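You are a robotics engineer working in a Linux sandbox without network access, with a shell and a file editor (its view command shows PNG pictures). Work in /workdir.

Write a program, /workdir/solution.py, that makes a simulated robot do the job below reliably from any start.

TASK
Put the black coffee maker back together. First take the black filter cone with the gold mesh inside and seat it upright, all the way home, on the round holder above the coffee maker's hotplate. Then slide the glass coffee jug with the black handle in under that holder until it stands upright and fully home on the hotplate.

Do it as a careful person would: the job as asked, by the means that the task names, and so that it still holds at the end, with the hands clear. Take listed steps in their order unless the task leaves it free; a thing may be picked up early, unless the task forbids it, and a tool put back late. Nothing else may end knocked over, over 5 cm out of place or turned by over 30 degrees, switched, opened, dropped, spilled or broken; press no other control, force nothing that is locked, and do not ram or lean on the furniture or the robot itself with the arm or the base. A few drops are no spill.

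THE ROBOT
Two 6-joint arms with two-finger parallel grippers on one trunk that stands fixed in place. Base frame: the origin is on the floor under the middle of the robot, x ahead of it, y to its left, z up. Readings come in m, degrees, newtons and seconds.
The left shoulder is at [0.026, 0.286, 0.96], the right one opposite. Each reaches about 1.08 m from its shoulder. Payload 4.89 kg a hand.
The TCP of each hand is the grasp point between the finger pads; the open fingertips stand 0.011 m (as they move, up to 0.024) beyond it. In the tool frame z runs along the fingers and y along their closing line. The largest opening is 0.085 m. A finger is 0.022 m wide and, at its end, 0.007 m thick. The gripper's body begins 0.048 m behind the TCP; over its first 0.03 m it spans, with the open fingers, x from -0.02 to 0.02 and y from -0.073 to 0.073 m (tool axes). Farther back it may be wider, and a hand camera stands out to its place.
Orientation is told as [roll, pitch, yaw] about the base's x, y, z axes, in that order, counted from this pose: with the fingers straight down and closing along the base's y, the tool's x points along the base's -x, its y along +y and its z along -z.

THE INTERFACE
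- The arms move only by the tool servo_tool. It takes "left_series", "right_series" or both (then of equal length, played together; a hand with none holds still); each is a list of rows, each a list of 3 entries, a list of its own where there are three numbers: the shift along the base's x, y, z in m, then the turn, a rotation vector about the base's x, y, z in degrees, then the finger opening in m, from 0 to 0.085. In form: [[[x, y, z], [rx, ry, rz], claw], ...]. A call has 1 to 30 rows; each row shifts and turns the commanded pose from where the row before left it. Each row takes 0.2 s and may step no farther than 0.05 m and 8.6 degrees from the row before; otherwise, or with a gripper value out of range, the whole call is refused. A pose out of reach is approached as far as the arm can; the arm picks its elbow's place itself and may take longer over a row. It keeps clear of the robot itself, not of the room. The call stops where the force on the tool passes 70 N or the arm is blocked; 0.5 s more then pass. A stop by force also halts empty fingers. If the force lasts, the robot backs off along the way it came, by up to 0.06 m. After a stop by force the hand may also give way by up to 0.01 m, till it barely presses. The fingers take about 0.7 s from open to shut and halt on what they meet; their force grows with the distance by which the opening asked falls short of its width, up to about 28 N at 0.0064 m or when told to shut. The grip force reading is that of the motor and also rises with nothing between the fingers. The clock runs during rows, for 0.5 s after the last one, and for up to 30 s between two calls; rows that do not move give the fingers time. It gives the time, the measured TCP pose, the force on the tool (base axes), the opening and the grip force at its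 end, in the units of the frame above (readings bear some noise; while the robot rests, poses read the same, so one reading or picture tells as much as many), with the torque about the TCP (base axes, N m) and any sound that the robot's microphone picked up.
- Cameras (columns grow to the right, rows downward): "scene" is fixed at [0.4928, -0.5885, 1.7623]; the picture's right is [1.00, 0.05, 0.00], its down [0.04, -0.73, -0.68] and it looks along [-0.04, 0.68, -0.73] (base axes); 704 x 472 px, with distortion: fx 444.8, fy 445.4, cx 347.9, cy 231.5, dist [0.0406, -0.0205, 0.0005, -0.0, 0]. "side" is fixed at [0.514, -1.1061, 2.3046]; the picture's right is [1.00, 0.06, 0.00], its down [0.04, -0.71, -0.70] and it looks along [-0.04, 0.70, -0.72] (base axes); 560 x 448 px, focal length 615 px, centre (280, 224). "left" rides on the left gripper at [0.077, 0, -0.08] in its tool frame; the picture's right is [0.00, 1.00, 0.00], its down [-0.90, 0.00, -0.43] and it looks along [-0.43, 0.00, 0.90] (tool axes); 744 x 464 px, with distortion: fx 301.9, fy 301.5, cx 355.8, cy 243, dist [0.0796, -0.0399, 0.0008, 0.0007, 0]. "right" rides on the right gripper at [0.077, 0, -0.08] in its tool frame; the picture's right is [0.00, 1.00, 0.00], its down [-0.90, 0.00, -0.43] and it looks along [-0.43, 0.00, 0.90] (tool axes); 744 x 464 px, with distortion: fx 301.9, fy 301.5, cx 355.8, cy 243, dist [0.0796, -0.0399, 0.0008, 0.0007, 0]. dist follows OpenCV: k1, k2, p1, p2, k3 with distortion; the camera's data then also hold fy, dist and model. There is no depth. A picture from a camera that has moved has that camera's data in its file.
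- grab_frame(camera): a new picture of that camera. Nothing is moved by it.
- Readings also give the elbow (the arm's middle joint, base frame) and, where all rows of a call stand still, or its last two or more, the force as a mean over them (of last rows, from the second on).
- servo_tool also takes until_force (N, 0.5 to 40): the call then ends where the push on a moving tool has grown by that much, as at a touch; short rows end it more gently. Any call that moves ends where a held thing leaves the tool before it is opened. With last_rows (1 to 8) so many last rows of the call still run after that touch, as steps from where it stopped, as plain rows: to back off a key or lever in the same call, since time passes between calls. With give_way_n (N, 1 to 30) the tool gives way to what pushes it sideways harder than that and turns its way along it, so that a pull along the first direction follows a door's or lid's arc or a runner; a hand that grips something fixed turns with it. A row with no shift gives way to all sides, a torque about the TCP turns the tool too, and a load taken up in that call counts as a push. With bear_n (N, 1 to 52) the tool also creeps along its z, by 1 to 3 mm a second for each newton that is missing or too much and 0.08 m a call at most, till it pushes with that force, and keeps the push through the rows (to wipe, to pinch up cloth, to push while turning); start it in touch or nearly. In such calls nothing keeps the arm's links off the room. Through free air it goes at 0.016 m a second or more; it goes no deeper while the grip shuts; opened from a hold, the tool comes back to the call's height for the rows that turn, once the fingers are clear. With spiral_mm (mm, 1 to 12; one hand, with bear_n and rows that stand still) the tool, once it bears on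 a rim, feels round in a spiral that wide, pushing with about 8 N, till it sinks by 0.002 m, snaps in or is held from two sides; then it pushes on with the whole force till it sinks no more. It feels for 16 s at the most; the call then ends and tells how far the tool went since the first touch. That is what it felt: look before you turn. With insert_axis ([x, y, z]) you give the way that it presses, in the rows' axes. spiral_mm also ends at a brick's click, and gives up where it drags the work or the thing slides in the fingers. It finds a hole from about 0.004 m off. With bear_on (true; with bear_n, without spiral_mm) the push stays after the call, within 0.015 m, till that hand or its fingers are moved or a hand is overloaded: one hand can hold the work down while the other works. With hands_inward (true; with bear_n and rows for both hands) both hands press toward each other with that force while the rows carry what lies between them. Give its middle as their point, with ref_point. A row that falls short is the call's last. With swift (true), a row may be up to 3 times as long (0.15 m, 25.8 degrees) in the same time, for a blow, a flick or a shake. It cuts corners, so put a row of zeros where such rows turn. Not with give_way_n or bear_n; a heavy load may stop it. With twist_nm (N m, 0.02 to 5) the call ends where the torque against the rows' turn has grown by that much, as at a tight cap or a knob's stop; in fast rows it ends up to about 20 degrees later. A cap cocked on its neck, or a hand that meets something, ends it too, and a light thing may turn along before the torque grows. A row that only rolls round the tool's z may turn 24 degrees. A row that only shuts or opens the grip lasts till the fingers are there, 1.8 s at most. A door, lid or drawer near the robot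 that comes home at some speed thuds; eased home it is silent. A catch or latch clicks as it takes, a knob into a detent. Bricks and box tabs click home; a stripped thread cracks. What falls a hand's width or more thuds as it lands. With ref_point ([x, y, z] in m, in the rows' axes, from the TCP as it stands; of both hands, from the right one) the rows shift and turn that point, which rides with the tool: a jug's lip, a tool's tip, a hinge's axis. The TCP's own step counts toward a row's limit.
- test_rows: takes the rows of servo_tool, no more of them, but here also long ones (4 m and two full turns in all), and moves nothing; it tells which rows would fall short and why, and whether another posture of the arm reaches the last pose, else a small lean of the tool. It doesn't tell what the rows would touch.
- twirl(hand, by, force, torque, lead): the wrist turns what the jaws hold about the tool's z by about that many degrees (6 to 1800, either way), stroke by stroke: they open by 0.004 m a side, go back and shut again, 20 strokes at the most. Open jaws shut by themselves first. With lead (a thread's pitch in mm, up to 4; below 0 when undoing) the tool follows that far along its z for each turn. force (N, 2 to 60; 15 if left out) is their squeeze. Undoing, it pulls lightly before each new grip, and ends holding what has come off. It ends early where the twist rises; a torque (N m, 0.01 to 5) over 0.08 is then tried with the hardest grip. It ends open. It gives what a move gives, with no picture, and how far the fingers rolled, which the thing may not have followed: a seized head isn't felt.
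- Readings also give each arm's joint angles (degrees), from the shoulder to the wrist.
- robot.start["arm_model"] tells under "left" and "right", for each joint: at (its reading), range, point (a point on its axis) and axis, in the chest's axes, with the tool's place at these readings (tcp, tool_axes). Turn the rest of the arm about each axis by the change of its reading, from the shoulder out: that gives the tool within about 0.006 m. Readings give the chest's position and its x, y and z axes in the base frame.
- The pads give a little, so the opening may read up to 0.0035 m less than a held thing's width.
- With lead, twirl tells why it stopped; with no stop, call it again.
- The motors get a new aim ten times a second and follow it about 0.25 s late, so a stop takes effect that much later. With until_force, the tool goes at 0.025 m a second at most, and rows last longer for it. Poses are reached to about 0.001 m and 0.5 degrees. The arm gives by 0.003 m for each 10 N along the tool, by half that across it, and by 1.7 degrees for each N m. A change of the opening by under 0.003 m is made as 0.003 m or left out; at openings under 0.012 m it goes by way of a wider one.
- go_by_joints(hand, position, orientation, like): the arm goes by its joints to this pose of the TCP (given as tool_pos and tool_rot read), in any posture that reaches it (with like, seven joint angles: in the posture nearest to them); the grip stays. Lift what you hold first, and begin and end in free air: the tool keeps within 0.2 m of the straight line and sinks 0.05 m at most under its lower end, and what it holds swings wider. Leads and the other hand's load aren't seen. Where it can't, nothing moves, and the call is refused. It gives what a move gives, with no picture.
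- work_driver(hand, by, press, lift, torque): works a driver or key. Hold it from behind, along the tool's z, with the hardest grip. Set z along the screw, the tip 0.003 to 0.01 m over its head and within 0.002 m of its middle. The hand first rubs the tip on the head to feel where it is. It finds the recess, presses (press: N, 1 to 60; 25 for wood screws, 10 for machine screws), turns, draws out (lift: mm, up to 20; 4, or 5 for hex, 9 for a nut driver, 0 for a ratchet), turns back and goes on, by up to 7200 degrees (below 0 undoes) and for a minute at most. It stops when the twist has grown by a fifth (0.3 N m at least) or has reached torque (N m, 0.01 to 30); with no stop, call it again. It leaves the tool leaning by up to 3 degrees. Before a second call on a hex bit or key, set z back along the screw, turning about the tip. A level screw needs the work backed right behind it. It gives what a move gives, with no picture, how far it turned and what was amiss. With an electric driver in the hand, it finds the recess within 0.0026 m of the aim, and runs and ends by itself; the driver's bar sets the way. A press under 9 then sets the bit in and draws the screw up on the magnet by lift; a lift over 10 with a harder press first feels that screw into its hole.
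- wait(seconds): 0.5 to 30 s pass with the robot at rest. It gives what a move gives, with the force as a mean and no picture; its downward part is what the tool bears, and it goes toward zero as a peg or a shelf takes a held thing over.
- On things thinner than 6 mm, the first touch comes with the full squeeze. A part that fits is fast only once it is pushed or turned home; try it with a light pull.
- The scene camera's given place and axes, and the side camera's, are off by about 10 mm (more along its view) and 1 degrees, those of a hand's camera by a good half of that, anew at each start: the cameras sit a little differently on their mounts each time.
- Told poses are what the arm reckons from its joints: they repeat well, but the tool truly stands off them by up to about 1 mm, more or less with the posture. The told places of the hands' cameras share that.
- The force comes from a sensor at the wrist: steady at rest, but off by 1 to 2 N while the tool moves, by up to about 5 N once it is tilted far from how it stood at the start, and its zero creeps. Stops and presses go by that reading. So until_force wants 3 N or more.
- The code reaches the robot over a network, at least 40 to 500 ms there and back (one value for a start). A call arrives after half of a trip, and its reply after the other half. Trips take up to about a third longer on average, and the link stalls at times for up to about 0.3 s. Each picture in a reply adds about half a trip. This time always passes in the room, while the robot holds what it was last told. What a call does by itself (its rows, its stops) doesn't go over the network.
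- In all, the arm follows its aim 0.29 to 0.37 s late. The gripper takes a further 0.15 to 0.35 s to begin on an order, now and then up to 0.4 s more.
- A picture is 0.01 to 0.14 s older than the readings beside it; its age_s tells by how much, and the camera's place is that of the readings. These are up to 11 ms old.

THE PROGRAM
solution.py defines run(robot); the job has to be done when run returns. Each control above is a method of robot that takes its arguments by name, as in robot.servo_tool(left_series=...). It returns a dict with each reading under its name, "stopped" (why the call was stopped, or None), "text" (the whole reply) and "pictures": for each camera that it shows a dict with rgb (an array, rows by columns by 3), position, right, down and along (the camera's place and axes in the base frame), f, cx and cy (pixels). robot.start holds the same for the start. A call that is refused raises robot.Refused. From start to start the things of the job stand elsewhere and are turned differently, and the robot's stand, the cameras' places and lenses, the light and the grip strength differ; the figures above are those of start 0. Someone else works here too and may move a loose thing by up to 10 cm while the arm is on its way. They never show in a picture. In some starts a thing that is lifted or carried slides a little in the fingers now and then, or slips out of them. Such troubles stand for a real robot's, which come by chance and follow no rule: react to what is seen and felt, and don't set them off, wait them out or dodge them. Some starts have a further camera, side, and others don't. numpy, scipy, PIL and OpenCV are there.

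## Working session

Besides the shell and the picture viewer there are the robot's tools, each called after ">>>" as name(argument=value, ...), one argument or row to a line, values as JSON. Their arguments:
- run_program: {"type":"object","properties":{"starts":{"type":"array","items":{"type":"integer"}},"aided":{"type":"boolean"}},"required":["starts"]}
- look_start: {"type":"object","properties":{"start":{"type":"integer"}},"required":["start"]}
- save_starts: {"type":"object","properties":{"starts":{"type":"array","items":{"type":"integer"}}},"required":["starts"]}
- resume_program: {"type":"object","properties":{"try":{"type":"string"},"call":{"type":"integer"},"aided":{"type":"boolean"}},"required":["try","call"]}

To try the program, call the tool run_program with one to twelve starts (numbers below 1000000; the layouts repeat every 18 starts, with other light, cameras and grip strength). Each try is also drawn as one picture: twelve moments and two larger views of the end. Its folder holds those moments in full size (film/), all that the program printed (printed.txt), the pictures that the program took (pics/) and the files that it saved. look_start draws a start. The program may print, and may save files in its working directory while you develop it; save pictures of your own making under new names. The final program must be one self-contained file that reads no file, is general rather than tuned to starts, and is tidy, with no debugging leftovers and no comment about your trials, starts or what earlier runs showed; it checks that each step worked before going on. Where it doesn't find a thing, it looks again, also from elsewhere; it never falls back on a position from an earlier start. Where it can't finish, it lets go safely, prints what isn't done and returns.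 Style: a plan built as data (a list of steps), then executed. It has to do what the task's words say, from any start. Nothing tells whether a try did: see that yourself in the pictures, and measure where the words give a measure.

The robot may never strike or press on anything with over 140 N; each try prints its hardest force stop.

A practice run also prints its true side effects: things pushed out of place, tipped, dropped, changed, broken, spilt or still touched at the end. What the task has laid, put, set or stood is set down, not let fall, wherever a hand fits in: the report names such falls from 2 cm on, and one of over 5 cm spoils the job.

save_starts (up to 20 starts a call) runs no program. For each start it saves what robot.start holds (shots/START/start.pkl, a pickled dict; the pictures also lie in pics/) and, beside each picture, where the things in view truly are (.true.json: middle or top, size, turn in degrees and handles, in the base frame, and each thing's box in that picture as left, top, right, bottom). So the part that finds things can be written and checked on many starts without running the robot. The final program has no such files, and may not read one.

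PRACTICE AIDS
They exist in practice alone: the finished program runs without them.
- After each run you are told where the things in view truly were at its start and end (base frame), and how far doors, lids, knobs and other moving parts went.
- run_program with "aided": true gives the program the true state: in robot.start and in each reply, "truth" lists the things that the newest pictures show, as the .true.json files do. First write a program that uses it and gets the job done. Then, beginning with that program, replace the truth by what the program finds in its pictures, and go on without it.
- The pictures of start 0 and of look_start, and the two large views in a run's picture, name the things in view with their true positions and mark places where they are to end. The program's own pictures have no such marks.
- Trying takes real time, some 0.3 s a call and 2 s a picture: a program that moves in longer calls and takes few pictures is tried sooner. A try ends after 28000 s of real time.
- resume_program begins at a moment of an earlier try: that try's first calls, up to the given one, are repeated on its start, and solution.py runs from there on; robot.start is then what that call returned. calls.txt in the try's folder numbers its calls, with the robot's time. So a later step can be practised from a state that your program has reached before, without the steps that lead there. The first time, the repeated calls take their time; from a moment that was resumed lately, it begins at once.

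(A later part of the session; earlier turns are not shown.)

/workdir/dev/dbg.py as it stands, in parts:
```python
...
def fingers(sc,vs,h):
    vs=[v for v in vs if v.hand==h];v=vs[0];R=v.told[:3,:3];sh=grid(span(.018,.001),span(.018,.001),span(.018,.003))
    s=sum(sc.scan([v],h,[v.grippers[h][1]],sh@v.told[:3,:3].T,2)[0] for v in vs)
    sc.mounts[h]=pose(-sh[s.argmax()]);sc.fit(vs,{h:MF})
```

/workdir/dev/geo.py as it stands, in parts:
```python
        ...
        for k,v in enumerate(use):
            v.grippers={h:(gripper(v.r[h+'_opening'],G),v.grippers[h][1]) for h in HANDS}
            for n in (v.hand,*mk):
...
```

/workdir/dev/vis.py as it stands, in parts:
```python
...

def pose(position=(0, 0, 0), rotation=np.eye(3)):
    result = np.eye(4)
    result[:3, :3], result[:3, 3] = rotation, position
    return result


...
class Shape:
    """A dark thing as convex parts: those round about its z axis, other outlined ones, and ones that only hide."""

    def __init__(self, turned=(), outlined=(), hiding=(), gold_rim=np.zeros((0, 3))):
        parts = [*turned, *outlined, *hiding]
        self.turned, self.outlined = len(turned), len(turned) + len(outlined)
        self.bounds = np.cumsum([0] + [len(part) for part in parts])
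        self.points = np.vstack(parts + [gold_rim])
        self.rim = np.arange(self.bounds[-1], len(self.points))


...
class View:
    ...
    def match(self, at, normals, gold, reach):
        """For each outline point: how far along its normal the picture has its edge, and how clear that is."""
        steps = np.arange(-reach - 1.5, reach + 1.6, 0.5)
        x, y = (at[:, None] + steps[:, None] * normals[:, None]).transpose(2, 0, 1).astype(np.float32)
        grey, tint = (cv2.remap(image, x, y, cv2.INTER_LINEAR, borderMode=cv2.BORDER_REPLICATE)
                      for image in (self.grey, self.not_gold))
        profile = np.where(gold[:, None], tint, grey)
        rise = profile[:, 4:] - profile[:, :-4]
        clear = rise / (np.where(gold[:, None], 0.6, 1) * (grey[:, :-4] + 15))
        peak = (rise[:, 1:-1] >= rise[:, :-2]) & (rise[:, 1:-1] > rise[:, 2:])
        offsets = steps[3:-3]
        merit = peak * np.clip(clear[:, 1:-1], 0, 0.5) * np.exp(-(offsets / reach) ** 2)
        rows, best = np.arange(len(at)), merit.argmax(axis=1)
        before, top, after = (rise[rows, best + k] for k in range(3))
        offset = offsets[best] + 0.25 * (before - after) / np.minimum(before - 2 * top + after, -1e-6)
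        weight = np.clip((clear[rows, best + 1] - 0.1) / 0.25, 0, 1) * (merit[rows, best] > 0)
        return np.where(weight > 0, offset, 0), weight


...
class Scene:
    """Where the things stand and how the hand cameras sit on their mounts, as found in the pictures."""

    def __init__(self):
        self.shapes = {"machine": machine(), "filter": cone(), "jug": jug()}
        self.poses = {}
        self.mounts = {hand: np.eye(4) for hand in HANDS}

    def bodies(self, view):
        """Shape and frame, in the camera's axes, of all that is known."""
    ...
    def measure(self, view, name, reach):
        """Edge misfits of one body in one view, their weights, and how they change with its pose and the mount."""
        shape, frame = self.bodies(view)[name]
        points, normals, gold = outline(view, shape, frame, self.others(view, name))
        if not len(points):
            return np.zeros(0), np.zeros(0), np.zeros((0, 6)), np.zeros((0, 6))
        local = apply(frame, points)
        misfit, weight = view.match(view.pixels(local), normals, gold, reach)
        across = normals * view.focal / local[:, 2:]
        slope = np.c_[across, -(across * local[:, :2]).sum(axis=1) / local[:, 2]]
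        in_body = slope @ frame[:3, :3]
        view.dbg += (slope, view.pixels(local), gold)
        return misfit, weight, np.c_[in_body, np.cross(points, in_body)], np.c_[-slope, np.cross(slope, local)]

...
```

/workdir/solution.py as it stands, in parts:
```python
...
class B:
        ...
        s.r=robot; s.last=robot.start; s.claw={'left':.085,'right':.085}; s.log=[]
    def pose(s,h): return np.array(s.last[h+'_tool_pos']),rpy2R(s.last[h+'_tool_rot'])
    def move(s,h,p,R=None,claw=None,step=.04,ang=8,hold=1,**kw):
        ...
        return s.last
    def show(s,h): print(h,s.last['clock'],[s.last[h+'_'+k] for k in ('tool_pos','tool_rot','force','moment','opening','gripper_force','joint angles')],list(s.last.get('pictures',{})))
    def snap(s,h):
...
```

```bash
cd /workdir/dev; cat > main.py <<'E'
"""Puts the coffee maker back together: the filter cone onto its holder, then the jug onto the hotplate.

The right hand does the work while the left one watches from the front. Things are found by fitting
their outlines to the pictures of both hand cameras, which are first calibrated on their own fingers
and on the coffee maker. Poses are 4 x 4 matrices in the base frame; lengths are in m, angles in degrees.
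"""
from collections import Counter, namedtuple

import cv2
import numpy as np
from scipy.spatial.transform import Rotation

inverse = np.linalg.inv
HANDS = ("left", "right")
UP = np.array([0.0, 0.0, 1.0])
OPEN = 0.085

COUNTER_Z = 0.9
HOTPLATE = 0.04    # heights above the counter
HOLDER = 0.198


class Trouble(Exception):
    """A step went wrong in a way that another attempt may mend."""


# ---------------------------------------------------------------- geometry

def turn(axis, angle):
    return Rotation.from_euler(axis, angle, degrees=True).as_matrix()


def pose(position=(0, 0, 0), rotation=np.eye(3)):
    result = np.eye(4)
    result[:3, :3], result[:3, 3] = rotation, position
    return result


def upright(position, yaw):
    return pose(position, turn("z", yaw))


def aim(azimuth, tilt):
    """Tool axes with the camera on the azimuth's side and the fingers leaning that way from straight down."""
    return turn("z", azimuth) @ turn("y", -tilt) @ np.diag([1.0, -1.0, -1.0])


def twist(six):
    return pose(six[:3], Rotation.from_rotvec(six[3:]).as_matrix())


def untwist(frame):
    return np.r_[frame[:3, 3], Rotation.from_matrix(frame[:3, :3]).as_rotvec()]


def apply(frame, points):
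    return np.asarray(points) @ frame[:3, :3].T + frame[:3, 3]


def yaw_of(frame):
    return np.degrees(np.arctan2(frame[1, 0], frame[0, 0]))


def tilt_of(frame):
    return np.degrees(np.arccos(np.clip(frame[2, 2], -1, 1)))


def near(one, other, distance, angle):
    gap = untwist(inverse(one) @ other)
    return np.linalg.norm(gap[:3]) <= distance and np.degrees(np.linalg.norm(gap[3:])) <= angle


def span(half, step):
    return step * np.arange(-round(half / step), round(half / step) + 1)


def grid(*axes):
    return np.stack(np.meshgrid(*axes, indexing="ij"), axis=-1).reshape(-1, len(axes))


# ---------------------------------------------------------------- shapes of the things

class Shape:
    """A dark thing as convex parts: those round about its z axis, other outlined ones, and ones that only hide."""

    def __init__(self, turned=(), outlined=(), hiding=(), gold_rim=np.zeros((0, 3))):
        parts = [*turned, *outlined, *hiding]
        self.turned, self.outlined = len(turned), len(turned) + len(outlined)
        self.bounds = np.cumsum([0] + [len(part) for part in parts])
        self.points = np.vstack(parts + [gold_rim])
        self.rim = np.arange(self.bounds[-1], len(self.points))


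def circle(radius, height, count=24, x=0.0):
    angle = np.linspace(0, 2 * np.pi, count, endpoint=False)
    return np.c_[x + radius * np.cos(angle), radius * np.sin(angle), np.full(count, height)]


def rounded(corners, radius):
    ball = np.vstack([circle(radius * np.cos(a), radius * np.sin(a), 12) for a in np.radians(span(90, 30))])
    return np.vstack([corner + ball for corner in np.array(corners)])


def hoop(inner, outer, low, high):
    rims = np.stack([circle(radius, height) for radius in (inner, outer) for height in (low, high)], axis=1)
    return [np.vstack([rims[k - 1], rims[k]]) for k in range(len(rims))]


def gripper(opening):
    shut = max(OPEN - opening, 0)
    tip = 0.0104 + 0.013 * (1 - (1 - shut / OPEN) ** 2)
    inner, outer = 0.0421 - shut / 2, 0.0487 - shut / 2
    pads = [np.vstack([grid((-0.0107, 0.0107), (inner, outer), (tip - 0.0369, tip - 0.0029)),
                       grid((-0.0078, 0.0078), (inner, outer), [tip])])]
    links = [np.vstack([grid((-0.008, 0.008), (outer, outer + 0.004), [tip - 0.006]),
                        grid((-0.014, 0.014), (outer, outer + 0.012), [tip - 0.04])]),
             np.vstack([grid((-0.019, 0.019), (inner + 0.002, outer + 0.025), [tip - 0.042]),
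                        grid((-0.019, 0.019), (0, 0.07), [-0.09])])]
    pads, links = (parts + [part * (1, -1, 1) for part in parts] for parts in (pads, links))
    body = [np.vstack([circle(0.04, -0.07), circle(0.04, -0.28)]), grid((-0.058, 0), (-0.015, 0.015), (-0.085, -0.125))]
    return Shape(outlined=pads, hiding=links + body)


# Each frame lies on the thing's round axis at its foot; x points along the handle, or out of the machine's open side.
JUG_HANDLE = [(0.05, 0, 0.1161), (0.0877, 0, 0.1123), (0.0952, 0, 0.1022), (0.0978, 0, 0.0382)]
SHAPES = {
    "machine": Shape(turned=hoop(0.0199, 0.0617, HOLDER - 0.0097, HOLDER),
                     outlined=[rounded(grid((-0.2162, 0.0665), (-0.0627, 0.0619), (0.0199, 0.0224)), 0.0175)],
                     hiding=[np.vstack([circle(0.052, height, x=-0.16) for height in (HOTPLATE, 0.17)]),
                             grid((-0.085, 0), (0.045, 0.075), (0.186, HOLDER))]),
    "filter": Shape(turned=[np.vstack([circle(0.0306, 0), circle(0.0638, 0.0953)])],
                    outlined=[grid((0.05, 0.0988), (-0.0058, 0.0058), (0.0761, 0.0853))],
                    gold_rim=circle(0.0621, 0.0953)),
    "jug": Shape(turned=hoop(0.0463, 0.0468, 0.1083, 0.1235),
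                 outlined=[rounded(ends, 0.0065) for ends in zip(JUG_HANDLE, JUG_HANDLE[1:])]),
}


# ---------------------------------------------------------------- seeing

NEAREST_DEPTH = 0.004
DIRECTIONS = 16
EDGE_SPREAD = 3.0   # px
CHANCE = 0.35       # share of an outline that may meet edges by chance

# How far a fit may shift along and turn about each of a body's own axes (m, radians).
MOUNTED = (0.006, 0.006, 0.006, 0.01, 0.01, 0.01)
STANDING = (0.02, 0.02, 1e-4, 1e-4, 1e-4, 0.3)
SETTLED = (0.002, 0.002, 1e-4, 1e-4, 1e-4, 0.01)
LOOSE = (0.02, 0.02, 0.01, 0.1, 0.1, 0.1)
GRIPPED = (0.01, 0.002, 0.01, 0.02, 0.2, 0.02)


def camera_pose(picture):
    u, _, vt = np.linalg.svd(np.c_[picture["right"], picture["down"], picture["along"]])
    return pose(picture["position"], u @ vt)


class View:
    """One picture of a hand camera, straightened, with the camera's nominal pose and both grippers as they stood."""

    def __init__(self, hand, picture, nominal, grippers):
        self.hand, self.nominal, self.grippers = hand, nominal, grippers
        focal = np.array([picture["f"], picture.get("fy", picture["f"])])
        self.focal, self.centre = 1.04 * focal, np.array([picture["cx"], picture["cy"]])
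        lens, ideal = (np.vstack([np.c_[np.diag(f), self.centre], UP]) for f in (focal, self.focal))
        rgb = np.asarray(picture["rgb"], np.float32)
        self.size = np.array(rgb.shape[1::-1])
        distortion = np.array(picture.get("dist", np.zeros(5)), float)
        maps = cv2.initUndistortRectifyMap(lens, distortion, None, ideal, rgb.shape[1::-1], cv2.CV_32FC1)
        rgb = cv2.remap(rgb, *maps, cv2.INTER_CUBIC, borderMode=cv2.BORDER_REPLICATE)
        rgb = cv2.GaussianBlur(np.maximum(rgb, 0), (0, 0), 0.7)
        self.grey = rgb.mean(axis=2)
        self.not_gold = rgb[..., 2] - rgb[..., :2].min(axis=2)
        self.maps = None

    def pixels(self, local):
        return local[..., :2] / np.maximum(local[..., 2:], NEAREST_DEPTH) * self.focal + self.centre

    def inside(self, at):
        return np.all((at >= 5) & (at < self.size - 5), axis=-1)

    def index(self, at):
        at = np.round(np.clip(at, 0, self.size - 1)).astype(int)
        return at[..., 1], at[..., 0]

    def edge_near(self, at, normals, gold):
        """How clear an edge (0..1) that faces along each normal lies within three pixels."""
        if self.maps is None:
            level = cv2.erode(self.grey, np.ones((3, 3), np.uint8)) + 15
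            disc = cv2.getStructuringElement(cv2.MORPH_ELLIPSE, (7, 7))
            maps = []
            for image, scale in ((self.grey, 1.0), (self.not_gold, 0.6)):
                dx, dy = (cv2.Sobel(image, cv2.CV_32F, *order) / 4 for order in ((1, 0), (0, 1)))
                size = np.hypot(dx, dy)
                clear = (255 * np.clip((size / (scale * level) - 0.1) / 0.3, 0, 1)).astype(np.uint8)
                for angle in np.linspace(0, 2 * np.pi, DIRECTIONS, endpoint=False):
                    facing = dx * float(np.cos(angle)) + dy * float(np.sin(angle)) > 0.93 * size
                    maps.append(cv2.dilate(clear * facing, disc))
            self.maps = np.array(maps)
        facing = np.round(np.arctan2(normals[:, 1], normals[:, 0]) * DIRECTIONS / (2 * np.pi)).astype(int)
        return self.maps[(facing % DIRECTIONS + DIRECTIONS * gold, *self.index(at))] / 255

    def match(self, at, normals, gold, reach):
        """For each outline point: how far along its normal the picture has its edge, and how clear that is."""
        steps = span(reach + 1.5, 0.5)
        x, y = (at[:, None] + steps[:, None] * normals[:, None]).transpose(2, 0, 1).astype(np.float32)
        grey, tint = (cv2.remap(image, x, y, cv2.INTER_LINEAR, borderMode=cv2.BORDER_REPLICATE)
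                      for image in (self.grey, self.not_gold))
        profile = np.where(gold[:, None], tint, grey)
        rise = profile[:, 4:] - profile[:, :-4]
        clear = rise / (np.where(gold[:, None], 0.6, 1) * (grey[:, :-4] + 15))
        peak = (rise[:, 1:-1] >= rise[:, :-2]) & (rise[:, 1:-1] > rise[:, 2:])
        offsets = steps[3:-3]
        merit = peak * np.clip(clear[:, 1:-1], 0, 0.5) * np.exp(-(offsets / reach) ** 2)
        rows, best = np.arange(len(at)), merit.argmax(axis=1)
        before, top, after = (rise[rows, best + k] for k in range(3))
        offset = offsets[best] + 0.25 * (before - after) / np.minimum(before - 2 * top + after, -1e-6)
        weight = np.clip((clear[rows, best + 1] - 0.1) / 0.25, 0, 1) * (merit[rows, best] > 0)
        return np.where(weight > 0, offset, 0), weight


def silhouettes(view, shape, frame, count=None):
    """(depth, corner numbers, corner pixels) of each part of a shape whose frame is given in the camera's axes."""
    local = apply(frame, shape.points)
    at = np.clip(view.pixels(local), -2e4, 2e4).astype(np.float32)
    hulls = [low + cv2.convexHull(at[low:high], returnPoints=False).ravel()
             for low, high in list(zip(shape.bounds, shape.bounds[1:]))[:count]]
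    return [(float(local[hull, 2].mean()), hull, at[hull]) for hull in hulls]


def paint(depth, parts):
    for distance, _, corners in sorted(parts, key=lambda part: -part[0]):
        if distance > 0:
            cv2.fillConvexPoly(depth, np.round(corners * 16).astype(np.int32), distance, shift=4)
    return depth


def outline(view, shape, frame, others, turned_only=False):
    """Points of a shape, three pixels apart, where the picture should show an edge, and their outward normals.

    Edges in front of or behind other dark parts are left out; the gold rim counts wherever nothing hides it.
    """
    parts = silhouettes(view, shape, frame, shape.turned if turned_only else None)
    dark = paint(others.copy(), parts)
    loops = [hull for _, hull, _ in parts[:shape.outlined]]
    if len(shape.rim) and inverse(frame)[2, 3] > shape.points[shape.rim[0], 2] + 0.015:
        loops.append(shape.rim[::-1])
    first, second = np.concatenate(loops), np.concatenate([np.roll(loop, -1) for loop in loops])
    local = apply(frame, shape.points)
    along = view.pixels(local[second]) - view.pixels(local[first])
    length = np.linalg.norm(along, axis=1) * (np.minimum(local[first, 2], local[second, 2]) > 0.03)
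    ends = np.cumsum(length)
    marks = np.arange(1.5, ends[-1], 3.0)
    k = np.searchsorted(ends, marks)
    share = ((ends[k] - marks) / length[k])[:, None]
    points = shape.points[first[k]] * share + shape.points[second[k]] * (1 - share)
    normals, gold = np.c_[along[k, 1], -along[k, 0]] / length[k, None], first[k] >= shape.bounds[-1]
    local = apply(frame, points)
    at = view.pixels(local)
    keep = view.inside(at)
    for outward, cover in ((1.8, dark), (3.5, dark), (-3.5, others)):
        beside = view.index(at + outward * normals)
        keep &= np.where(gold, others[beside] > local[:, 2], np.isinf(cover[beside]))
    return points[keep], normals[keep], gold[keep]


class Scene:
    """Where the things stand and how the hand cameras sit on their mounts, as found in the pictures."""

    def __init__(self):
        self.poses = {}
        self.mounts = {hand: np.eye(4) for hand in HANDS}

    def to_camera(self, view):
        return inverse(view.nominal @ self.mounts[view.hand])

    def bodies(self, view):
        """Shape and frame, in the camera's axes, of the grippers (by hand) and of the things found (by name)."""
        known = {**view.grippers, **{name: (SHAPES[name], frame) for name, frame in self.poses.items()}}
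        return {name: (shape, self.to_camera(view) @ frame) for name, (shape, frame) in known.items()}

    def others(self, view, name):
        """Depth picture of all bodies but one."""
        parts = [part for other, body in self.bodies(view).items() if other != name for part in silhouettes(view, *body)]
        return paint(np.full(view.grey.shape, np.inf, np.float32), parts)

    def measure(self, view, name, reach):
        """Edge misfits of one body in one view, their weights, and how they change with its pose and the mount."""
        shape, frame = self.bodies(view)[name]
        points, normals, gold = outline(view, shape, frame, self.others(view, name))
        if not len(points):
            return np.zeros(0), np.zeros(0), np.zeros((0, 6)), np.zeros((0, 6))
        local = apply(frame, points)
        misfit, weight = view.match(view.pixels(local), normals, gold, reach)
        across = normals * view.focal / local[:, 2:]
        slope = np.c_[across, -(across * local[:, :2]).sum(axis=1) / local[:, 2]]
        in_body = slope @ frame[:3, :3]
        return misfit, weight, np.c_[in_body, np.cross(points, in_body)], np.c_[-slope, np.cross(slope, local)]

    def fit(self, views, freedom):
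        """Adjusts things (by name) and mounts (by hand) to the edges, each within its given freedom."""
        names = list(freedom)
        store = {name: self.mounts if name in HANDS else self.poses for name in names}
        before = {name: inverse(store[name][name]) for name in names}
        stiffness = np.concatenate([freedom[name] for name in names]) ** -2.0
        for reach in (8, 6, 4, 3, 2.5, 2.5):
            matrix = np.diag(stiffness)
            pull = -stiffness * np.concatenate([untwist(before[name] @ store[name][name]) for name in names])
            for view, name in ((view, name) for view in views for name in names if name in (view.hand, *SHAPES)):
                misfit, weight, by_pose, by_mount = self.measure(view, name, reach)
                slopes = np.hstack([by_mount if other == view.hand else by_pose * (other == name) for other in names])
                weight = weight / (1 + (2.5 * misfit / reach) ** 2) / EDGE_SPREAD ** 2
                matrix += slopes.T @ (slopes * weight[:, None])
                pull += slopes.T @ (weight * misfit)
            for name, step in zip(names, np.linalg.solve(matrix, pull).reshape(-1, 6)):
                store[name][name] = store[name][name] @ twist(step)

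    def agreement(self, views, name):
        """How many outline points should show, and how many of them lie on an edge."""
        misfit, weight = (np.concatenate(part) for part in zip(*(self.measure(view, name, 2.5)[:2] for view in views)))
        return len(misfit), float(weight @ np.exp(-(misfit / 2) ** 2))

    def evidence(self, views, name):
        count, met = self.agreement(views, name)
        return met - CHANCE * count

    def scan(self, views, name, frames, shifts, turned_only=False):
        """Rough evidence for a body at each of the frames, moved by each of the shifts (base axes)."""
        scores = np.zeros((len(frames), len(shifts)))
        for view in views:
            shape = view.grippers[name][0] if name in HANDS else SHAPES[name]
            to_camera, others = self.to_camera(view), self.others(view, name)
            moves = (shifts @ to_camera[:3, :3].T)[:, None]
            for k, frame in enumerate(frames):
                points, normals, gold = outline(view, shape, to_camera @ frame, others, turned_only)
                at = view.pixels(apply(to_camera @ frame, points) + moves)
                scores[k] += ((view.edge_near(at, normals, gold) - CHANCE) * view.inside(at)).sum(axis=1)
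        return scores

    def best_of(self, views, name, frames, shifts, freedom):
        """Sets a thing to the likeliest of the shifted frames, refines that and returns its evidence."""
        scores = self.scan(views, name, frames, shifts)
        k, j = np.unravel_index(scores.argmax(), scores.shape)
        self.poses[name] = pose(shifts[j]) @ frames[k]
        self.fit(views, {name: freedom})
        return self.evidence(views, name)

    def find_mount(self, views, hand):
        """Calibrates a camera on the open fingers that it sees."""
        views = [view for view in views if view.hand == hand]
        shifts = grid(span(0.0195, 0.0015), span(0.0195, 0.0015), span(0.018, 0.003))
        self.mounts[hand] = np.eye(4)
        scores = sum(self.scan([view], hand, [view.grippers[hand][1]], shifts @ view.nominal[:3, :3].T) for view in views)
        self.mounts[hand] = pose(-shifts[scores.argmax()])
        self.fit(views, {hand: MOUNTED})

    def search(self, views, name, cells):
        """Looks for an upright thing within 3 cm of any of the cells; a thing that is not found has no pose."""
        former_yaw = yaw_of(self.poses.pop(name, np.eye(4)))
        shifts = grid(span(0.03, 0.003), span(0.03, 0.003), [0])
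        scores = self.scan(views, name, [pose(cell) for cell in cells], shifts, turned_only=True).ravel()
        places = (np.array(cells)[:, None] + shifts).reshape(-1, 3)
        found = []
        while len(found) < 3 and scores.max() > 0:
            place = places[scores.argmax()]
            scores[np.linalg.norm(places - place, axis=1) < 0.025] = 0
            frames = [upright(place, former_yaw + change) for change in sorted(span(176, 4), key=abs)]
            evidence = self.best_of(views, name, frames, grid(span(0.002, 0.002), span(0.002, 0.002), [0]), STANDING)
            found.append((evidence, self.poses.pop(name)))
        evidence, frame = max(found, key=lambda candidate: candidate[0], default=(0, None))
        if evidence > 20:
            self.poses[name] = frame
        return name in self.poses

    def confirm(self, views, name, freedom):
        """Refines a thing's pose if the pictures clearly show it about there."""
        former = self.poses[name]
        self.fit(views, {name: freedom})
        count, met = self.agreement(views, name)
        confirmed = met > 0.55 * count + 10 and near(former, self.poses[name], 0.003, 2)
        if not confirmed:
            self.poses[name] = former
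        return confirmed

    def track(self, views, name, tool):
        """Follows a held thing, which can have turned and shifted between the pads."""
        if self.confirm(views, name, GRIPPED):
            return
        expected, unmoved = self.poses[name], self.evidence(views, name)
        frames = [tool @ pose(rotation=turn("y", angle)) @ inverse(tool) @ expected for angle in span(24, 2)]
        shifts = grid(span(0.016, 0.002), [0], span(0.016, 0.002)) @ tool[:3, :3].T
        if self.best_of(views, name, frames, shifts, GRIPPED) < max(unmoved, 20):
            self.poses[name] = expected


# ---------------------------------------------------------------- moving

def wrist_azimuth(rotation):
    """The side that the camera is on, counted so that turns between two values stay within the wrist's range."""
    return (np.degrees(np.arctan2(rotation[0, 1], -rotation[1, 1])) - 20) % 360 + 20


def between(start, goal, count, pivot):
    """Tool poses on the way to a goal; the pivot (a point in the tool's axes) goes straight."""
    azimuths = [wrist_azimuth(frame[:3, :3]) for frame in (start, goal)]
    first, last = (turn("z", -azimuth) @ frame[:3, :3] for azimuth, frame in zip(azimuths, (start, goal)))
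    lean = Rotation.from_matrix(last @ first.T).as_rotvec()
    way = []
    for share in np.linspace(0, 1, count + 1):
        rotation = turn("z", np.interp(share, (0, 1), azimuths)) @ Rotation.from_rotvec(share * lean).as_matrix() @ first
        way.append(pose((1 - share) * apply(start, pivot) + share * apply(goal, pivot) - rotation @ pivot, rotation))
    return way


def strides(way):
    """Shift and turn from each pose to the next, as an array of rows by 2 by 3."""
    return np.array([(b[:3, 3] - a[:3, 3], Rotation.from_matrix(b[:3, :3] @ a[:3, :3].T).as_rotvec(degrees=True))
                     for a, b in zip(way, way[1:])])


class Arms:
    def __init__(self, robot):
        self.robot, self.readings = robot, robot.start
        self.claws = {hand: OPEN for hand in HANDS}
        self.cameras = {}

    def tool(self, hand="right"):
        rotation = turn("xyz", self.readings[hand + "_tool_rot"]) @ aim(180, 0)
        return pose(self.readings[hand + "_tool_pos"], rotation)

    def opening(self, hand="right"):
        return self.readings[hand + "_opening"]

    def move(self, goals, step=0.035, pivot=np.zeros(3), **guard):
        """Moves the hands to their goals; tells whether they got there without being stopped."""
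        def ways(count):
            return {hand: strides(between(self.tool(hand), goal, count, pivot)) for hand, goal in goals.items()}

        longest = np.linalg.norm(np.vstack(list(ways(40).values())), axis=2).max(axis=0)
        count = int(40 * max(longest / (step, 8))) + 1
        series = {hand + "_series": [[*stride.tolist(), self.claws[hand]] for stride in (*way, np.zeros((2, 3)))]
                  for hand, way in ways(count).items()}
        for first in range(0, count + 1, 30):
            self.readings = self.robot.servo_tool(**{key: rows[first:first + 30] for key, rows in series.items()}, **guard)
            if self.readings["stopped"]:
                return False
        return all(near(self.tool(hand), goal, 0.006, 3) for hand, goal in goals.items())

    def go(self, **goals):
        """A move through free air."""
        if not self.move(goals):
            raise Trouble("an arm did not get where it was sent")

    def grip(self, opening):
        self.claws["right"] = opening
        self.readings = self.robot.servo_tool(right_series=[[[0, 0, 0], [0, 0, 0], opening]] * 3)

    def look(self):
        grippers = {hand: (gripper(self.opening(hand)), self.tool(hand)) for hand in HANDS}
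        views = []
        for hand in HANDS:
            picture = self.robot.grab_frame(camera=hand)["pictures"][hand]
            on_tool = self.cameras.setdefault(hand, inverse(self.tool(hand)) @ camera_pose(picture))
            views.append(View(hand, picture, self.tool(hand) @ on_tool, grippers))
        return views


# ---------------------------------------------------------------- the job

# Places are given in the lane's frame: it starts on the counter under the holder and its x axis leads out of
# the machine's open side, swung toward the robot so that the wrist stays out from under the cooker hood.
LANE_SWING = -9
CRUISE = 0.2          # the hand travels at this height: over the jug, with the wrist under the wall cupboards
HUB = (0.27, 0, CRUISE)
WAITING_PLACE = (0.4, 0, 0)

FIRST_LOOKOUTS = [    # base frame, short of the counter: (left, right)
    (pose((0.3, 0.2, 1.32), aim(180, -10)), pose((0.33, -0.12, 1.3), aim(195, -5))),
    (pose((0.3, 0.08, 1.3), aim(195, -25)), pose((0.33, -0.25, 1.28), aim(215, -20))),
]
WATCH = pose((0.07, -0.24, 0.27), aim(264, -52))
SURVEY = [            # (left, right)
    (pose((-0.01, -0.22, 0.35), aim(270, -15)), pose((0.29, -0.15, 0.3), aim(260, 0))),
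    (pose((0.05, -0.22, 0.26), aim(295, -35)), pose((0.23, -0.04, 0.27), aim(170, 35))),
    (WATCH, pose((0.2, 0, 0.22), aim(180, 57))),
]
LOOKOUTS = [pose((0.3, -0.12, CRUISE), aim(270, -15)), pose((0.48, 0, CRUISE), aim(180, 55)),
            pose((0.18, 0, CRUISE), aim(180, 55)), pose((0.42, -0.1, CRUISE), aim(240, -20))]

# Tool poses in the frame of the thing; all of them pinch the handle.
FILTER_GRASP = pose((0.086, 0, 0.084), aim(180, 57))
JUG_GRASP = pose((0.09, 0, 0.11), aim(180, 65))
JUG_TOP_GRASPS = [pose((0.073, 0, 0.119), aim(azimuth, 0)) for azimuth in (180, 0)]
HANDLE_CLAW = 0.045
EMPTY = 0.007         # an opening below this holds no handle

# Where the foot of a carried thing passes, as (distance out, height); the last leg is a touch-down.
FILTER_WAY = [(0.135, 0.065), (0.16, 0.1), (0.16, 0.228), (0.09, 0.228), (0.055, 0.221), (0, 0.212)]
JUG_WAY = [(0.165, 0.052), (0.11, 0.052), (0.055, 0.051), (0, 0.05)]
HOME_TOLERANCE = 0.003
CARRY_FORCE = 6
TOUCH_FORCE = 4


class Job:
    def __init__(self, robot):
        self.arms, self.scene = Arms(robot), Scene()
        self.poses = self.scene.poses
        self.calibrated = False
        self.held, self.in_hand = None, None

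    # where things are

    def lane(self):
        return self.poses["machine"] @ upright((0, 0, 0), LANE_SWING)

    def in_lane(self, name):
        return inverse(self.lane()) @ self.poses[name]

    def distance_out(self, name):
        return np.linalg.norm(self.in_lane(name)[:2, 3])

    def cells(self, name):
        """The places where a loose thing can stand."""
        cells = [grid(span(0.06, 0.06), span(0.06, 0.06), [HOTPLATE]), grid(0.36 + span(0.3, 0.06), span(0.24, 0.06), [0])]
        if name == "filter":
            cells.append(grid((-0.03, 0.03), (-0.03, 0.03), [HOLDER]))
        return apply(self.lane(), np.vstack(cells))

    def locate(self, views, name):
        """Updates a standing thing; one that should show but does not is forgotten unless it shows elsewhere."""
        if name in self.poses:
            if self.scene.agreement(views, name)[0] < 60 or self.scene.search(views, name, [self.poses[name][:3, 3]]) \
                    and self.scene.confirm(views, name, STANDING):
                return
        self.scene.search(views, name, self.cells(name))

    def observe(self):
        views = self.arms.look()
        if self.held:
            self.poses[self.held] = self.arms.tool() @ self.in_hand
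            self.scene.track(views, self.held, self.arms.tool())
            self.in_hand = inverse(self.arms.tool()) @ self.poses[self.held]
        if not self.scene.confirm(views, "machine", SETTLED):
            former = self.poses["machine"]
            if not self.scene.search(views, "machine", apply(former, grid(span(0.12, 0.06), span(0.12, 0.06), [0]))):
                self.poses["machine"] = former
        if not self.held:
            for name in ("filter", "jug"):
                self.locate(views, name)
        return views

    # handling

    def travel(self, goal):
        """Takes the empty right hand to a goal at cruising height or above; it turns only where there is room."""
        tool, hub = self.arms.tool(), apply(self.lane(), HUB)
        if tool[2, 3] < hub[2] - 0.005:
            self.back_off()
        if not near(pose(rotation=tool[:3, :3]), pose(rotation=goal[:3, :3]), 1, 25):
            self.arms.go(right=pose(hub, tool[:3, :3]))
            self.arms.go(right=pose(hub, goal[:3, :3]))
        self.arms.go(right=goal)

    def stand_off(self, tool):
        """The pose behind a grasp, at cruising height or above."""
        behind = tool @ pose((0, 0, -0.08))
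        behind[2, 3] = max(behind[2, 3], apply(self.lane(), HUB)[2])
        return behind

    def back_off(self):
        tool = self.arms.tool()
        self.arms.go(right=tool @ pose((0, 0, -0.045)))
        self.arms.go(right=self.stand_off(tool))

    def take(self, name, grasp):
        """Closes on a thing's handle, looking at each stage of the approach whether it still stands there."""
        seen = self.poses[name]
        self.travel(self.stand_off(seen @ grasp))
        self.arms.grip(HANDLE_CLAW)
        for gap in (0.045, 0, None):
            self.observe()
            if name not in self.poses or not near(seen, self.poses[name], 0.012 if gap else 0.006, 6):
                raise Trouble(f"the {name} is no longer where it was seen")
            if gap is not None:
                seen = self.poses[name]
                if not self.arms.move({"right": seen @ grasp @ pose((0, 0, -gap))}, 0.01, until_force=TOUCH_FORCE):
                    raise Trouble(f"the hand met something on its way to the {name}")
        self.arms.grip(0)
        if not EMPTY < self.arms.opening() < 0.02:
            raise Trouble(f"the fingers did not close on the handle of the {name}")
        self.held, self.in_hand = name, inverse(self.arms.tool()) @ self.poses[name]

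    def bring(self, goal, step=0.01, force=CARRY_FORCE):
        """One guarded move of the held thing to a pose in the lane's frame; tells whether it met nothing."""
        tool = self.lane() @ goal @ inverse(self.in_hand)
        free = self.arms.move({"right": tool}, step, self.in_hand[:3, 3], until_force=force)
        if self.arms.opening() < EMPTY:
            name, self.held = self.held, None
            raise Trouble(f"the {name} slipped out of the fingers")
        self.poses[self.held] = self.arms.tool() @ self.in_hand
        return free

    def carry(self, goal, tolerance=0.004):
        """Brings the held thing to a pose, making up for what it is seen to have slid in the fingers."""
        start = self.in_lane(self.held)
        for _ in range(4):
            free = self.bring(goal)
            self.observe()
            if near(self.in_lane(self.held), goal, tolerance, 2):
                return
            if not free:
                self.bring(start)
                self.observe()
        raise Trouble(f"the {self.held} could not be carried on")

    def lift(self, height):
        here = self.in_lane(self.held)
        self.carry(upright((*here[:2, 3], height), yaw_of(here)))

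    def set_down(self, place):
        """Lowers the held thing on to a place until that bears it, lets go and looks from a little way off."""
        x, y, height = place
        yaw = yaw_of(self.in_lane(self.held))
        self.carry(upright((x, y, height + 0.006), yaw), 0.0015)
        self.bring(upright((x, y, height - 0.006), yaw), 0.002, TOUCH_FORCE)
        self.release()

    def release(self):
        self.held = None
        self.arms.grip(HANDLE_CLAW)
        self.back_off()
        self.observe()

    def recover(self):
        """After trouble: sets down what is still held, on the nearest level that bears it, and looks again."""
        if "machine" not in self.poses:
            return
        if self.held:
            here, out = self.in_lane(self.held), self.distance_out(self.held)
            x, y, height = here[:3, 3]
            level = 0 if out > 0.04 else HOLDER if height > HOLDER - 0.02 else HOTPLATE
            if level == 0 and out < 0.16:
                x, y = 0.16, 0
                self.bring(upright((x, y, height), yaw_of(here)))
            self.bring(upright((x, y, level - 0.006), yaw_of(here)), 0.004, TOUCH_FORCE)
        self.release()

    # the steps and their checks

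    def find_machine(self):
        cells = grid(0.62 + span(0.18, 0.06), 0.15 + span(0.3, 0.06), [COUNTER_Z])
        views = []
        for lookout in (None, *FIRST_LOOKOUTS):
            if lookout:
                self.arms.go(left=lookout[0], right=lookout[1])
            views += self.arms.look()
            for hand in HANDS:
                self.scene.find_mount(views, hand)
            if self.scene.search(views, "machine", cells):
                break
        else:
            raise Trouble("the coffee maker is not in sight")
        for name in ("filter", "jug"):
            self.locate(views, name)
        for left, right in SURVEY:
            self.arms.go(left=self.lane() @ left, right=self.lane() @ right)
            views += self.arms.look()
        for hand in HANDS:
            self.scene.find_mount(views, hand)
        for _ in range(2):
            self.scene.fit(views, {**dict.fromkeys(HANDS, MOUNTED), **dict.fromkeys(self.poses, STANDING)})
        count, met = self.scene.agreement(views, "machine")
        if met < 0.5 * count:
            self.poses.clear()
            raise Trouble("the pictures of the coffee maker do not agree")
        self.calibrated = True
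        for name in ("filter", "jug"):
            self.locate(views[-4:], name)

    def machine_found(self):
        return self.calibrated

    def find_things(self):
        views = []
        for lookout in LOOKOUTS:
            self.travel(self.lane() @ lookout)
            views += self.observe()
            for name in {"filter", "jug"} - set(self.poses):
                self.locate(views, name)
            if self.things_found():
                return

    def things_found(self):
        return "filter" in self.poses and "jug" in self.poses

    def make_way(self):
        grasp = next(grasp for grasp in JUG_TOP_GRASPS if 50 < wrist_azimuth((self.poses["jug"] @ grasp)[:3, :3]) < 345)
        self.take("jug", grasp)
        self.lift(0.02)
        above = np.add(WAITING_PLACE, 0.02 * UP)
        self.carry(upright(above, yaw_of(self.in_lane("jug"))), 0.008)
        self.carry(upright(above, 0), 0.008)
        self.set_down(WAITING_PLACE)

    def way_made(self):
        jug = self.in_lane("jug")
        if jug[2, 3] > HOTPLATE / 2:
            return True
        return abs(yaw_of(jug)) < 22 and (self.filter_seated() or jug[0, 3] > 0.38)

    def seat_filter(self):
        self.take("filter", FILTER_GRASP)
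        if self.in_lane("filter")[2, 3] > HOLDER - 0.02:
            self.lift(HOLDER + 0.008)
        else:
            self.lift(FILTER_WAY[0][1])
            for out, height in FILTER_WAY:
                self.carry(pose((out, 0, height)))
        self.set_down((0, 0, HOLDER))

    def stands_home(self, name, height):
        frame = self.in_lane(name)
        return np.linalg.norm(frame[:3, 3] - height * UP) < HOME_TOLERANCE and tilt_of(frame) < 3

    def filter_seated(self):
        return self.stands_home("filter", HOLDER)

    def slide_jug_in(self):
        self.take("jug", JUG_GRASP)
        self.lift(JUG_WAY[0][1])
        for out, height in JUG_WAY:
            if out < self.distance_out("jug"):
                self.carry(pose((out, 0, height)))
        self.set_down((0, 0, HOTPLATE))

    def jug_home(self):
        return self.stands_home("jug", HOTPLATE)

    def withdraw(self):
        self.travel(self.lane() @ pose(HUB, aim(180, 57)))
        self.observe()

    def hands_clear(self):
        return np.linalg.norm(self.arms.tool()[:3, 3] - apply(self.lane(), HUB)) < 0.01


Step = namedtuple("Step", "aim act is_done attempts")

PLAN = [
    Step("find the coffee maker and calibrate the cameras", Job.find_machine, Job.machine_found, 3),
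    Step("find the filter and the jug", Job.find_things, Job.things_found, 4),
    Step("stand the jug out of the way, handle outward", Job.make_way, Job.way_made, 8),
    Step("seat the filter on its holder", Job.seat_filter, Job.filter_seated, 8),
    Step("slide the jug home on the hotplate", Job.slide_jug_in, Job.jug_home, 8),
    Step("draw the hand clear", Job.withdraw, Job.hands_clear, 4),
]


def run(robot):
    """Works at the first step of the plan that the latest pictures do not show as done, until there is none."""
    job, tried = Job(robot), Counter()
    while True:
        step = next((step for step in PLAN if not step.is_done(job)), None)
        if step is None:
            print("Done: the filter is seated on its holder and the jug stands home on the hotplate.")
            return
        if tried[step] == step.attempts:
            print("Not done:", "; ".join(rest.aim for rest in PLAN[PLAN.index(step):]))
            return
        tried[step] += 1
        for action in (step.act, Job.recover, Job.recover):
            try:
                action(job)
                break
            except (Trouble, robot.Refused) as trouble:
                print(f"{step.aim}: {trouble}")
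E
cat > hook.py <<'E'


# ---- development logging
import pickle as _pk, time as _tm
_log = open('log.txt', 'w'); _looks = []
def _f(T): u = untwist(T); return '[%.1f %.1f %.1f | %.1f %.1f %.1f]' % (*(u[:3] * 1e3), *np.degrees(u[3:]))
def _w(*a): print(*a, file=_log, flush=True)
_run = run; _look = Arms.look; _move = Arms.move; _obs = Job.observe; _init = View.__init__; _jobs = []
def _vinit(s, hand, picture, nominal, grippers):
    _init(s, hand, picture, nominal, grippers); s.meta = {k: v for k, v in picture.items() if k != 'rgb'}
View.__init__ = _vinit
def _look2(s):
    v = _look(s); j = _jobs[0]
    _looks.append(dict(readings={k: x for k, x in s.readings.items() if k.startswith(('left', 'right', 'clock'))}, meta=[x.meta for x in v], nominal=[x.nominal for x in v],
                       before=dict(j.poses), mounts=dict(j.scene.mounts), held=j.held, in_hand=j.in_hand))
    return v
def _move2(s, goals, *a, **k):
    ok = _move(s, goals, *a, **k); r = s.readings
    _w('  move', r['clock'], 'ok' if ok else 'NOT', r['right_tool_pos'], r['right_tool_rot'], 'F', r['right_force'], r['right_opening'], [round(x) for x in r['right_joint angles']], (r['stopped'] or '')[:90])
    return ok
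def _obs2(s):
    t = _tm.process_time(); old = s.in_hand; v = _obs(s); _looks[-1]['after'] = dict(s.poses); o = ''
    for n in s.poses:
        c, m = s.scene.agreement(v, n) if n == 'machine' or not s.held or n == s.held else (0, 0)
        if c: o += ' %s %s %d/%.2f' % (n[0], _f(s.poses[n] if n == 'machine' else s.in_lane(n)), c, m / c)
    if s.held and not near(old, s.in_hand, .003, 2): o += ' SLID ' + _f(inverse(old) @ s.in_hand)
    _w('look', len(_looks) - 1, s.held or '-', '%.1fs' % (_tm.process_time() - t) + o)
    return v
Arms.look, Arms.move, Job.observe = _look2, _move2, _obs2
_ji = Job.__init__
def _ji2(s, r): _ji(s, r); _jobs[:] = [s]
Job.__init__ = _ji2
_print = print
def print(*a, **k):
    _print(*a, **k)
    if 'file' not in k: _w('PRINT', *a)
def run(robot):
    _looks.clear()
    try: _run(robot)
    finally:
        _w('mounts', [_f(m) for m in _jobs[0].scene.mounts.values()]); _pk.dump(_looks, open('looks.pkl', 'wb'))
E
cat main.py hook.py > ../solution.py; python -c "
import main as m,numpy as np
print(m.aim(180,0).round(2), m.wrist_azimuth(m.aim(100,60)),m.wrist_azimuth(m.aim(340,0)),m.wrist_azimuth(m.aim(180,-50)))
L=m.upright((0,0,0),-93)
for l,r in m.SURVEY: print((L@l)[:3,3].round(3),m.wrist_azimuth((L@l)[:3,:3]),(L@r)[:3,3].round(3),m.wrist_azimuth((L@r)[:3,:3]))
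"
```

```text
[[-1.  0.  0.]
 [ 0.  1.  0.]
 [ 0.  0. -1.]] 100.0 340.0 180.0
[-0.219  0.022  0.35 ] 177.0 [-0.165 -0.282  0.3  ] 167.00000000000003
[-0.222 -0.038  0.26 ] 202.0 [-0.052 -0.228  0.27 ] 77.00000000000001
[-0.243 -0.057  0.27 ] 171.0 [-0.01 -0.2   0.22] 87.0
```

>>> run_program(
  starts=[1,4,10],
)

```text
start 1: the program ran to its end; ended at 257 s after 171 calls; force stops 0; side effects: none; picture: runs/006_start1/film.png
truly, at the start (base frame, m): permanent mesh coffee filter middle [0.598, 0.152, 0.988], turned -90.0 degrees; coffee maker filter seat top [0.598, 0.17, 1.098], turned -84.0 degrees; coffee jug middle [0.605, -0.039, 0.962], turned 89.0 degrees; coffee maker water tank middle [0.581, 0.33, 1.133], turned -84.0 degrees; microwave timer dial middle [0.683, -0.153, 1.529], turned to 0.0 degrees (shut 0.0, open 300.0); coffee maker switch middle [0.518, 0.127, 0.921], slid to -0.0 (shut 0.0, open 0.003); coffee maker middle [0.59, 0.245, 1.077], turned -84.0 degrees; hood light button middle [0.616, -0.39, 1.476], slid to -0.0 (shut 0.0, open 0.003)
truly, at the end (base frame, m): permanent mesh coffee filter middle [0.597, 0.152, 1.146], turned -93.0 degrees; coffee maker filter seat top [0.598, 0.17, 1.098], turned -84.0 degrees; coffee jug middle [0.596, 0.147, 1.002], turned -93.0 degrees; coffee maker hotplate top [0.598, 0.17, 0.94], turned -84.0 degrees; kitchen roll middle [0.85, -0.125, 1.021], turned -90.0 degrees; kitchen roll holder middle [0.85, -0.125, 1.062], turned -90.0 degrees; coffee maker switch middle [0.518, 0.127, 0.921], slid to -0.0 (shut 0.0, open 0.003); coffee maker water tank middle [0.581, 0.33, 1.133], turned -84.0 degrees; toaster cancel button middle [0.818, 0.036, 0.936], slid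 to -0.0 (shut 0.0, open 0.002); cutlery drawer middle [0.656, -0.16, 0.777], slid to 0.0 (shut 0.0, open 0.408); coffee maker middle [0.59, 0.245, 1.077], turned -84.0 degrees; toaster browning dial middle [0.873, 0.012, 0.936], turned to 100.0 degrees (shut 0.0, open 250.0); toaster lever middle [0.874, 0.103, 1.023], slid to -0.0 (shut 0.0, open 0.072); kitchen roll middle [0.92, -0.24, 1.012], turned -90.0 degrees; toaster middle [0.884, 0.131, 0.99], turned -20.0 degrees; microwave timer dial middle [0.683, -0.153, 1.529], turned to 0.0 degrees (shut 0.0, open 300.0)
truly, parts that move: microwave timer dial turns from 0 (shut) to 300 (open) degrees: 0 at the start, 0 to 0 on the way, 0 at the end; coffee maker switch slides from 0 (shut) to 3 (open) mm: -0 at the start, -0 to -0 on the way, -0 at the end; hood light button slides from 0 (shut) to 3 (open) mm: -0 at the start, -0 to -0 on the way, -0 at the end; toaster cancel button slides from 0 (shut) to 2 (open) mm: -0 at the start, -0 to -0 on the way, -0 at the end; toaster lever slides from 0 (shut) to 72 (open) mm: -0 at the start, -0 to -0 on the way, -0 at the end; toaster browning dial turns from 0 (shut) to 250 (open) degrees: 100 at the start, 100 to 100 on the way, 100 at the end; cutlery drawer slides from 0 (shut) to 408 (open) mm: 0 at the start, 0 to 0 on the way, 0 at the end; socket switch turns from -7 (shut) to 7 (open) degrees: -7 at the start, -7 to -7 on the way, -7 at the end
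seat the filter on its holder: the filter is no longer where it was seen
seat the filter on its holder: the filter is no longer where it was seen
seat the filter on its holder: the filter is no longer where it was seen
Done: the filter is seated on its holder and the jug stands home on the hotplate.

start 4: the program ran to its end; ended at 200 s after 138 calls; force stops 0; side effects: none; picture: runs/006_start4/film.png
truly, at the start (base frame, m): permanent mesh coffee filter middle [0.648, 0.102, 0.988], turned -90.0 degrees; coffee maker filter seat top [0.648, 0.12, 1.098], turned -84.0 degrees; coffee jug middle [0.656, -0.102, 0.962], turned -75.0 degrees; coffee maker water tank middle [0.631, 0.28, 1.133], turned -84.0 degrees; microwave timer dial middle [0.733, -0.203, 1.529], turned to 0.0 degrees (shut 0.0, open 300.0)
truly, at the end (base frame, m): permanent mesh coffee filter middle [0.647, 0.103, 1.146], turned -93.0 degrees; coffee maker filter seat top [0.648, 0.12, 1.098], turned -84.0 degrees; coffee jug middle [0.646, 0.097, 1.002], turned -92.0 degrees; coffee maker hotplate top [0.648, 0.12, 0.94], turned -84.0 degrees; kitchen roll middle [0.9, -0.175, 1.021], turned -90.0 degrees; kitchen roll holder middle [0.9, -0.175, 1.062], turned -90.0 degrees; coffee maker switch middle [0.568, 0.077, 0.921], slid to -0.0 (shut 0.0, open 0.003); coffee maker water tank middle [0.631, 0.28, 1.133], turned -84.0 degrees; toaster cancel button middle [0.868, -0.014, 0.936], slid to -0.0 (shut 0.0, open 0.002); cutlery drawer middle [0.706, -0.21, 0.777], slid to 0.0 (shut 0.0, open 0.408); toaster browning dial middle [0.923, -0.038, 0.936], turned to 100.0 degrees (shut 0.0, open 250.0); coffee maker middle [0.64, 0.195, 1.077], turned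 -84.0 degrees; toaster lever middle [0.924, 0.053, 1.023], slid to -0.0 (shut 0.0, open 0.072); kitchen roll middle [0.97, -0.29, 1.012], turned -90.0 degrees; toaster middle [0.934, 0.081, 0.99], turned -20.0 degrees; microwave timer dial middle [0.733, -0.203, 1.529], turned to 0.0 degrees (shut 0.0, open 300.0)
truly, parts that move: microwave timer dial turns from 0 (shut) to 300 (open) degrees: 0 at the start, 0 to 0 on the way, 0 at the end; coffee maker switch slides from 0 (shut) to 3 (open) mm: -0 at the start, -0 to -0 on the way, -0 at the end; hood light button slides from 0 (shut) to 3 (open) mm: -0 at the start, -0 to -0 on the way, -0 at the end; toaster cancel button slides from 0 (shut) to 2 (open) mm: -0 at the start, -0 to -0 on the way, -0 at the end; toaster lever slides from 0 (shut) to 72 (open) mm: -0 at the start, -0 to -0 on the way, -0 at the end; toaster browning dial turns from 0 (shut) to 250 (open) degrees: 100 at the start, 100 to 100 on the way, 100 at the end; cutlery drawer slides from 0 (shut) to 408 (open) mm: 0 at the start, 0 to 0 on the way, 0 at the end; utensil drawer slides from 0 (shut) to 408 (open) mm: 0 at the start, 0 to 0 on the way, 0 at the end
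stand the jug out of the way, handle outward: the jug is no longer where it was seen
Done: the filter is seated on its holder and the jug stands home on the hotplate.

start 10: the program ran to its end; ended at 273 s after 165 calls; force stops 0; side effects: none; picture: runs/006_start10/film.png
truly, at the start (base frame, m): permanent mesh coffee filter middle [0.648, 0.202, 0.988], turned -90.0 degrees; coffee maker filter seat top [0.648, 0.22, 1.098], turned -84.0 degrees; coffee jug middle [0.608, -0.024, 0.962], turned -166.0 degrees; coffee maker hotplate top [0.648, 0.22, 0.94], turned -84.0 degrees; coffee maker water tank middle [0.631, 0.379, 1.133], turned -84.0 degrees; microwave timer dial middle [0.733, -0.104, 1.529], turned to 0.0 degrees (shut 0.0, open 300.0)
truly, at the end (base frame, m): permanent mesh coffee filter middle [0.646, 0.202, 1.146], turned -94.0 degrees; coffee maker filter seat top [0.648, 0.22, 1.098], turned -84.0 degrees; coffee jug middle [0.646, 0.197, 1.002], turned -93.0 degrees; coffee maker hotplate top [0.648, 0.22, 0.94], turned -84.0 degrees; kitchen roll middle [0.9, -0.075, 1.021], turned -90.0 degrees; kitchen roll holder middle [0.9, -0.075, 1.062], turned -90.0 degrees; coffee maker switch middle [0.568, 0.177, 0.921], slid to -0.0 (shut 0.0, open 0.003); coffee maker water tank middle [0.631, 0.379, 1.133], turned -84.0 degrees; toaster cancel button middle [0.868, 0.086, 0.936], slid to -0.0 (shut 0.0, open 0.002); cutlery drawer middle [0.706, -0.11, 0.777], slid to 0.0 (shut 0.0, open 0.408); toaster browning dial middle [0.923, 0.062, 0.936], turned to 100.0 degrees (shut 0.0, open 250.0); coffee maker middle [0.64, 0.295, 1.077], turned -84.0 degrees; toaster lever middle [0.924, 0.152, 1.023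], slid to -0.0 (shut 0.0, open 0.072); kitchen roll middle [0.97, -0.19, 1.012], turned -90.0 degrees; toaster middle [0.934, 0.181, 0.99], turned -20.0 degrees; microwave timer dial middle [0.733, -0.104, 1.529], turned to 0.0 degrees (shut 0.0, open 300.0)
truly, parts that move: microwave timer dial turns from 0 (shut) to 300 (open) degrees: 0 at the start, 0 to 0 on the way, 0 at the end; coffee maker switch slides from 0 (shut) to 3 (open) mm: -0 at the start, -0 to -0 on the way, -0 at the end; toaster cancel button slides from 0 (shut) to 2 (open) mm: -0 at the start, -0 to -0 on the way, -0 at the end; toaster lever slides from 0 (shut) to 72 (open) mm: -0 at the start, -0 to -0 on the way, -0 at the end; toaster browning dial turns from 0 (shut) to 250 (open) degrees: 100 at the start, 100 to 100 on the way, 100 at the end; cutlery drawer slides from 0 (shut) to 408 (open) mm: 0 at the start, 0 to 0 on the way, 0 at the end; oven temperature knob turns from 0 (shut) to 250 (open) degrees: 0 at the start, 0 to 0 on the way, 0 at the end; utensil drawer slides from 0 (shut) to 408 (open) mm: 0 at the start, 0 to 0 on the way, 0 at the end
seat the filter on its holder: the filter is no longer where it was seen
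seat the filter on its holder: the filter is no longer where it was seen
Done: the filter is seated on its holder and the jug stands home on the hotplate.
```

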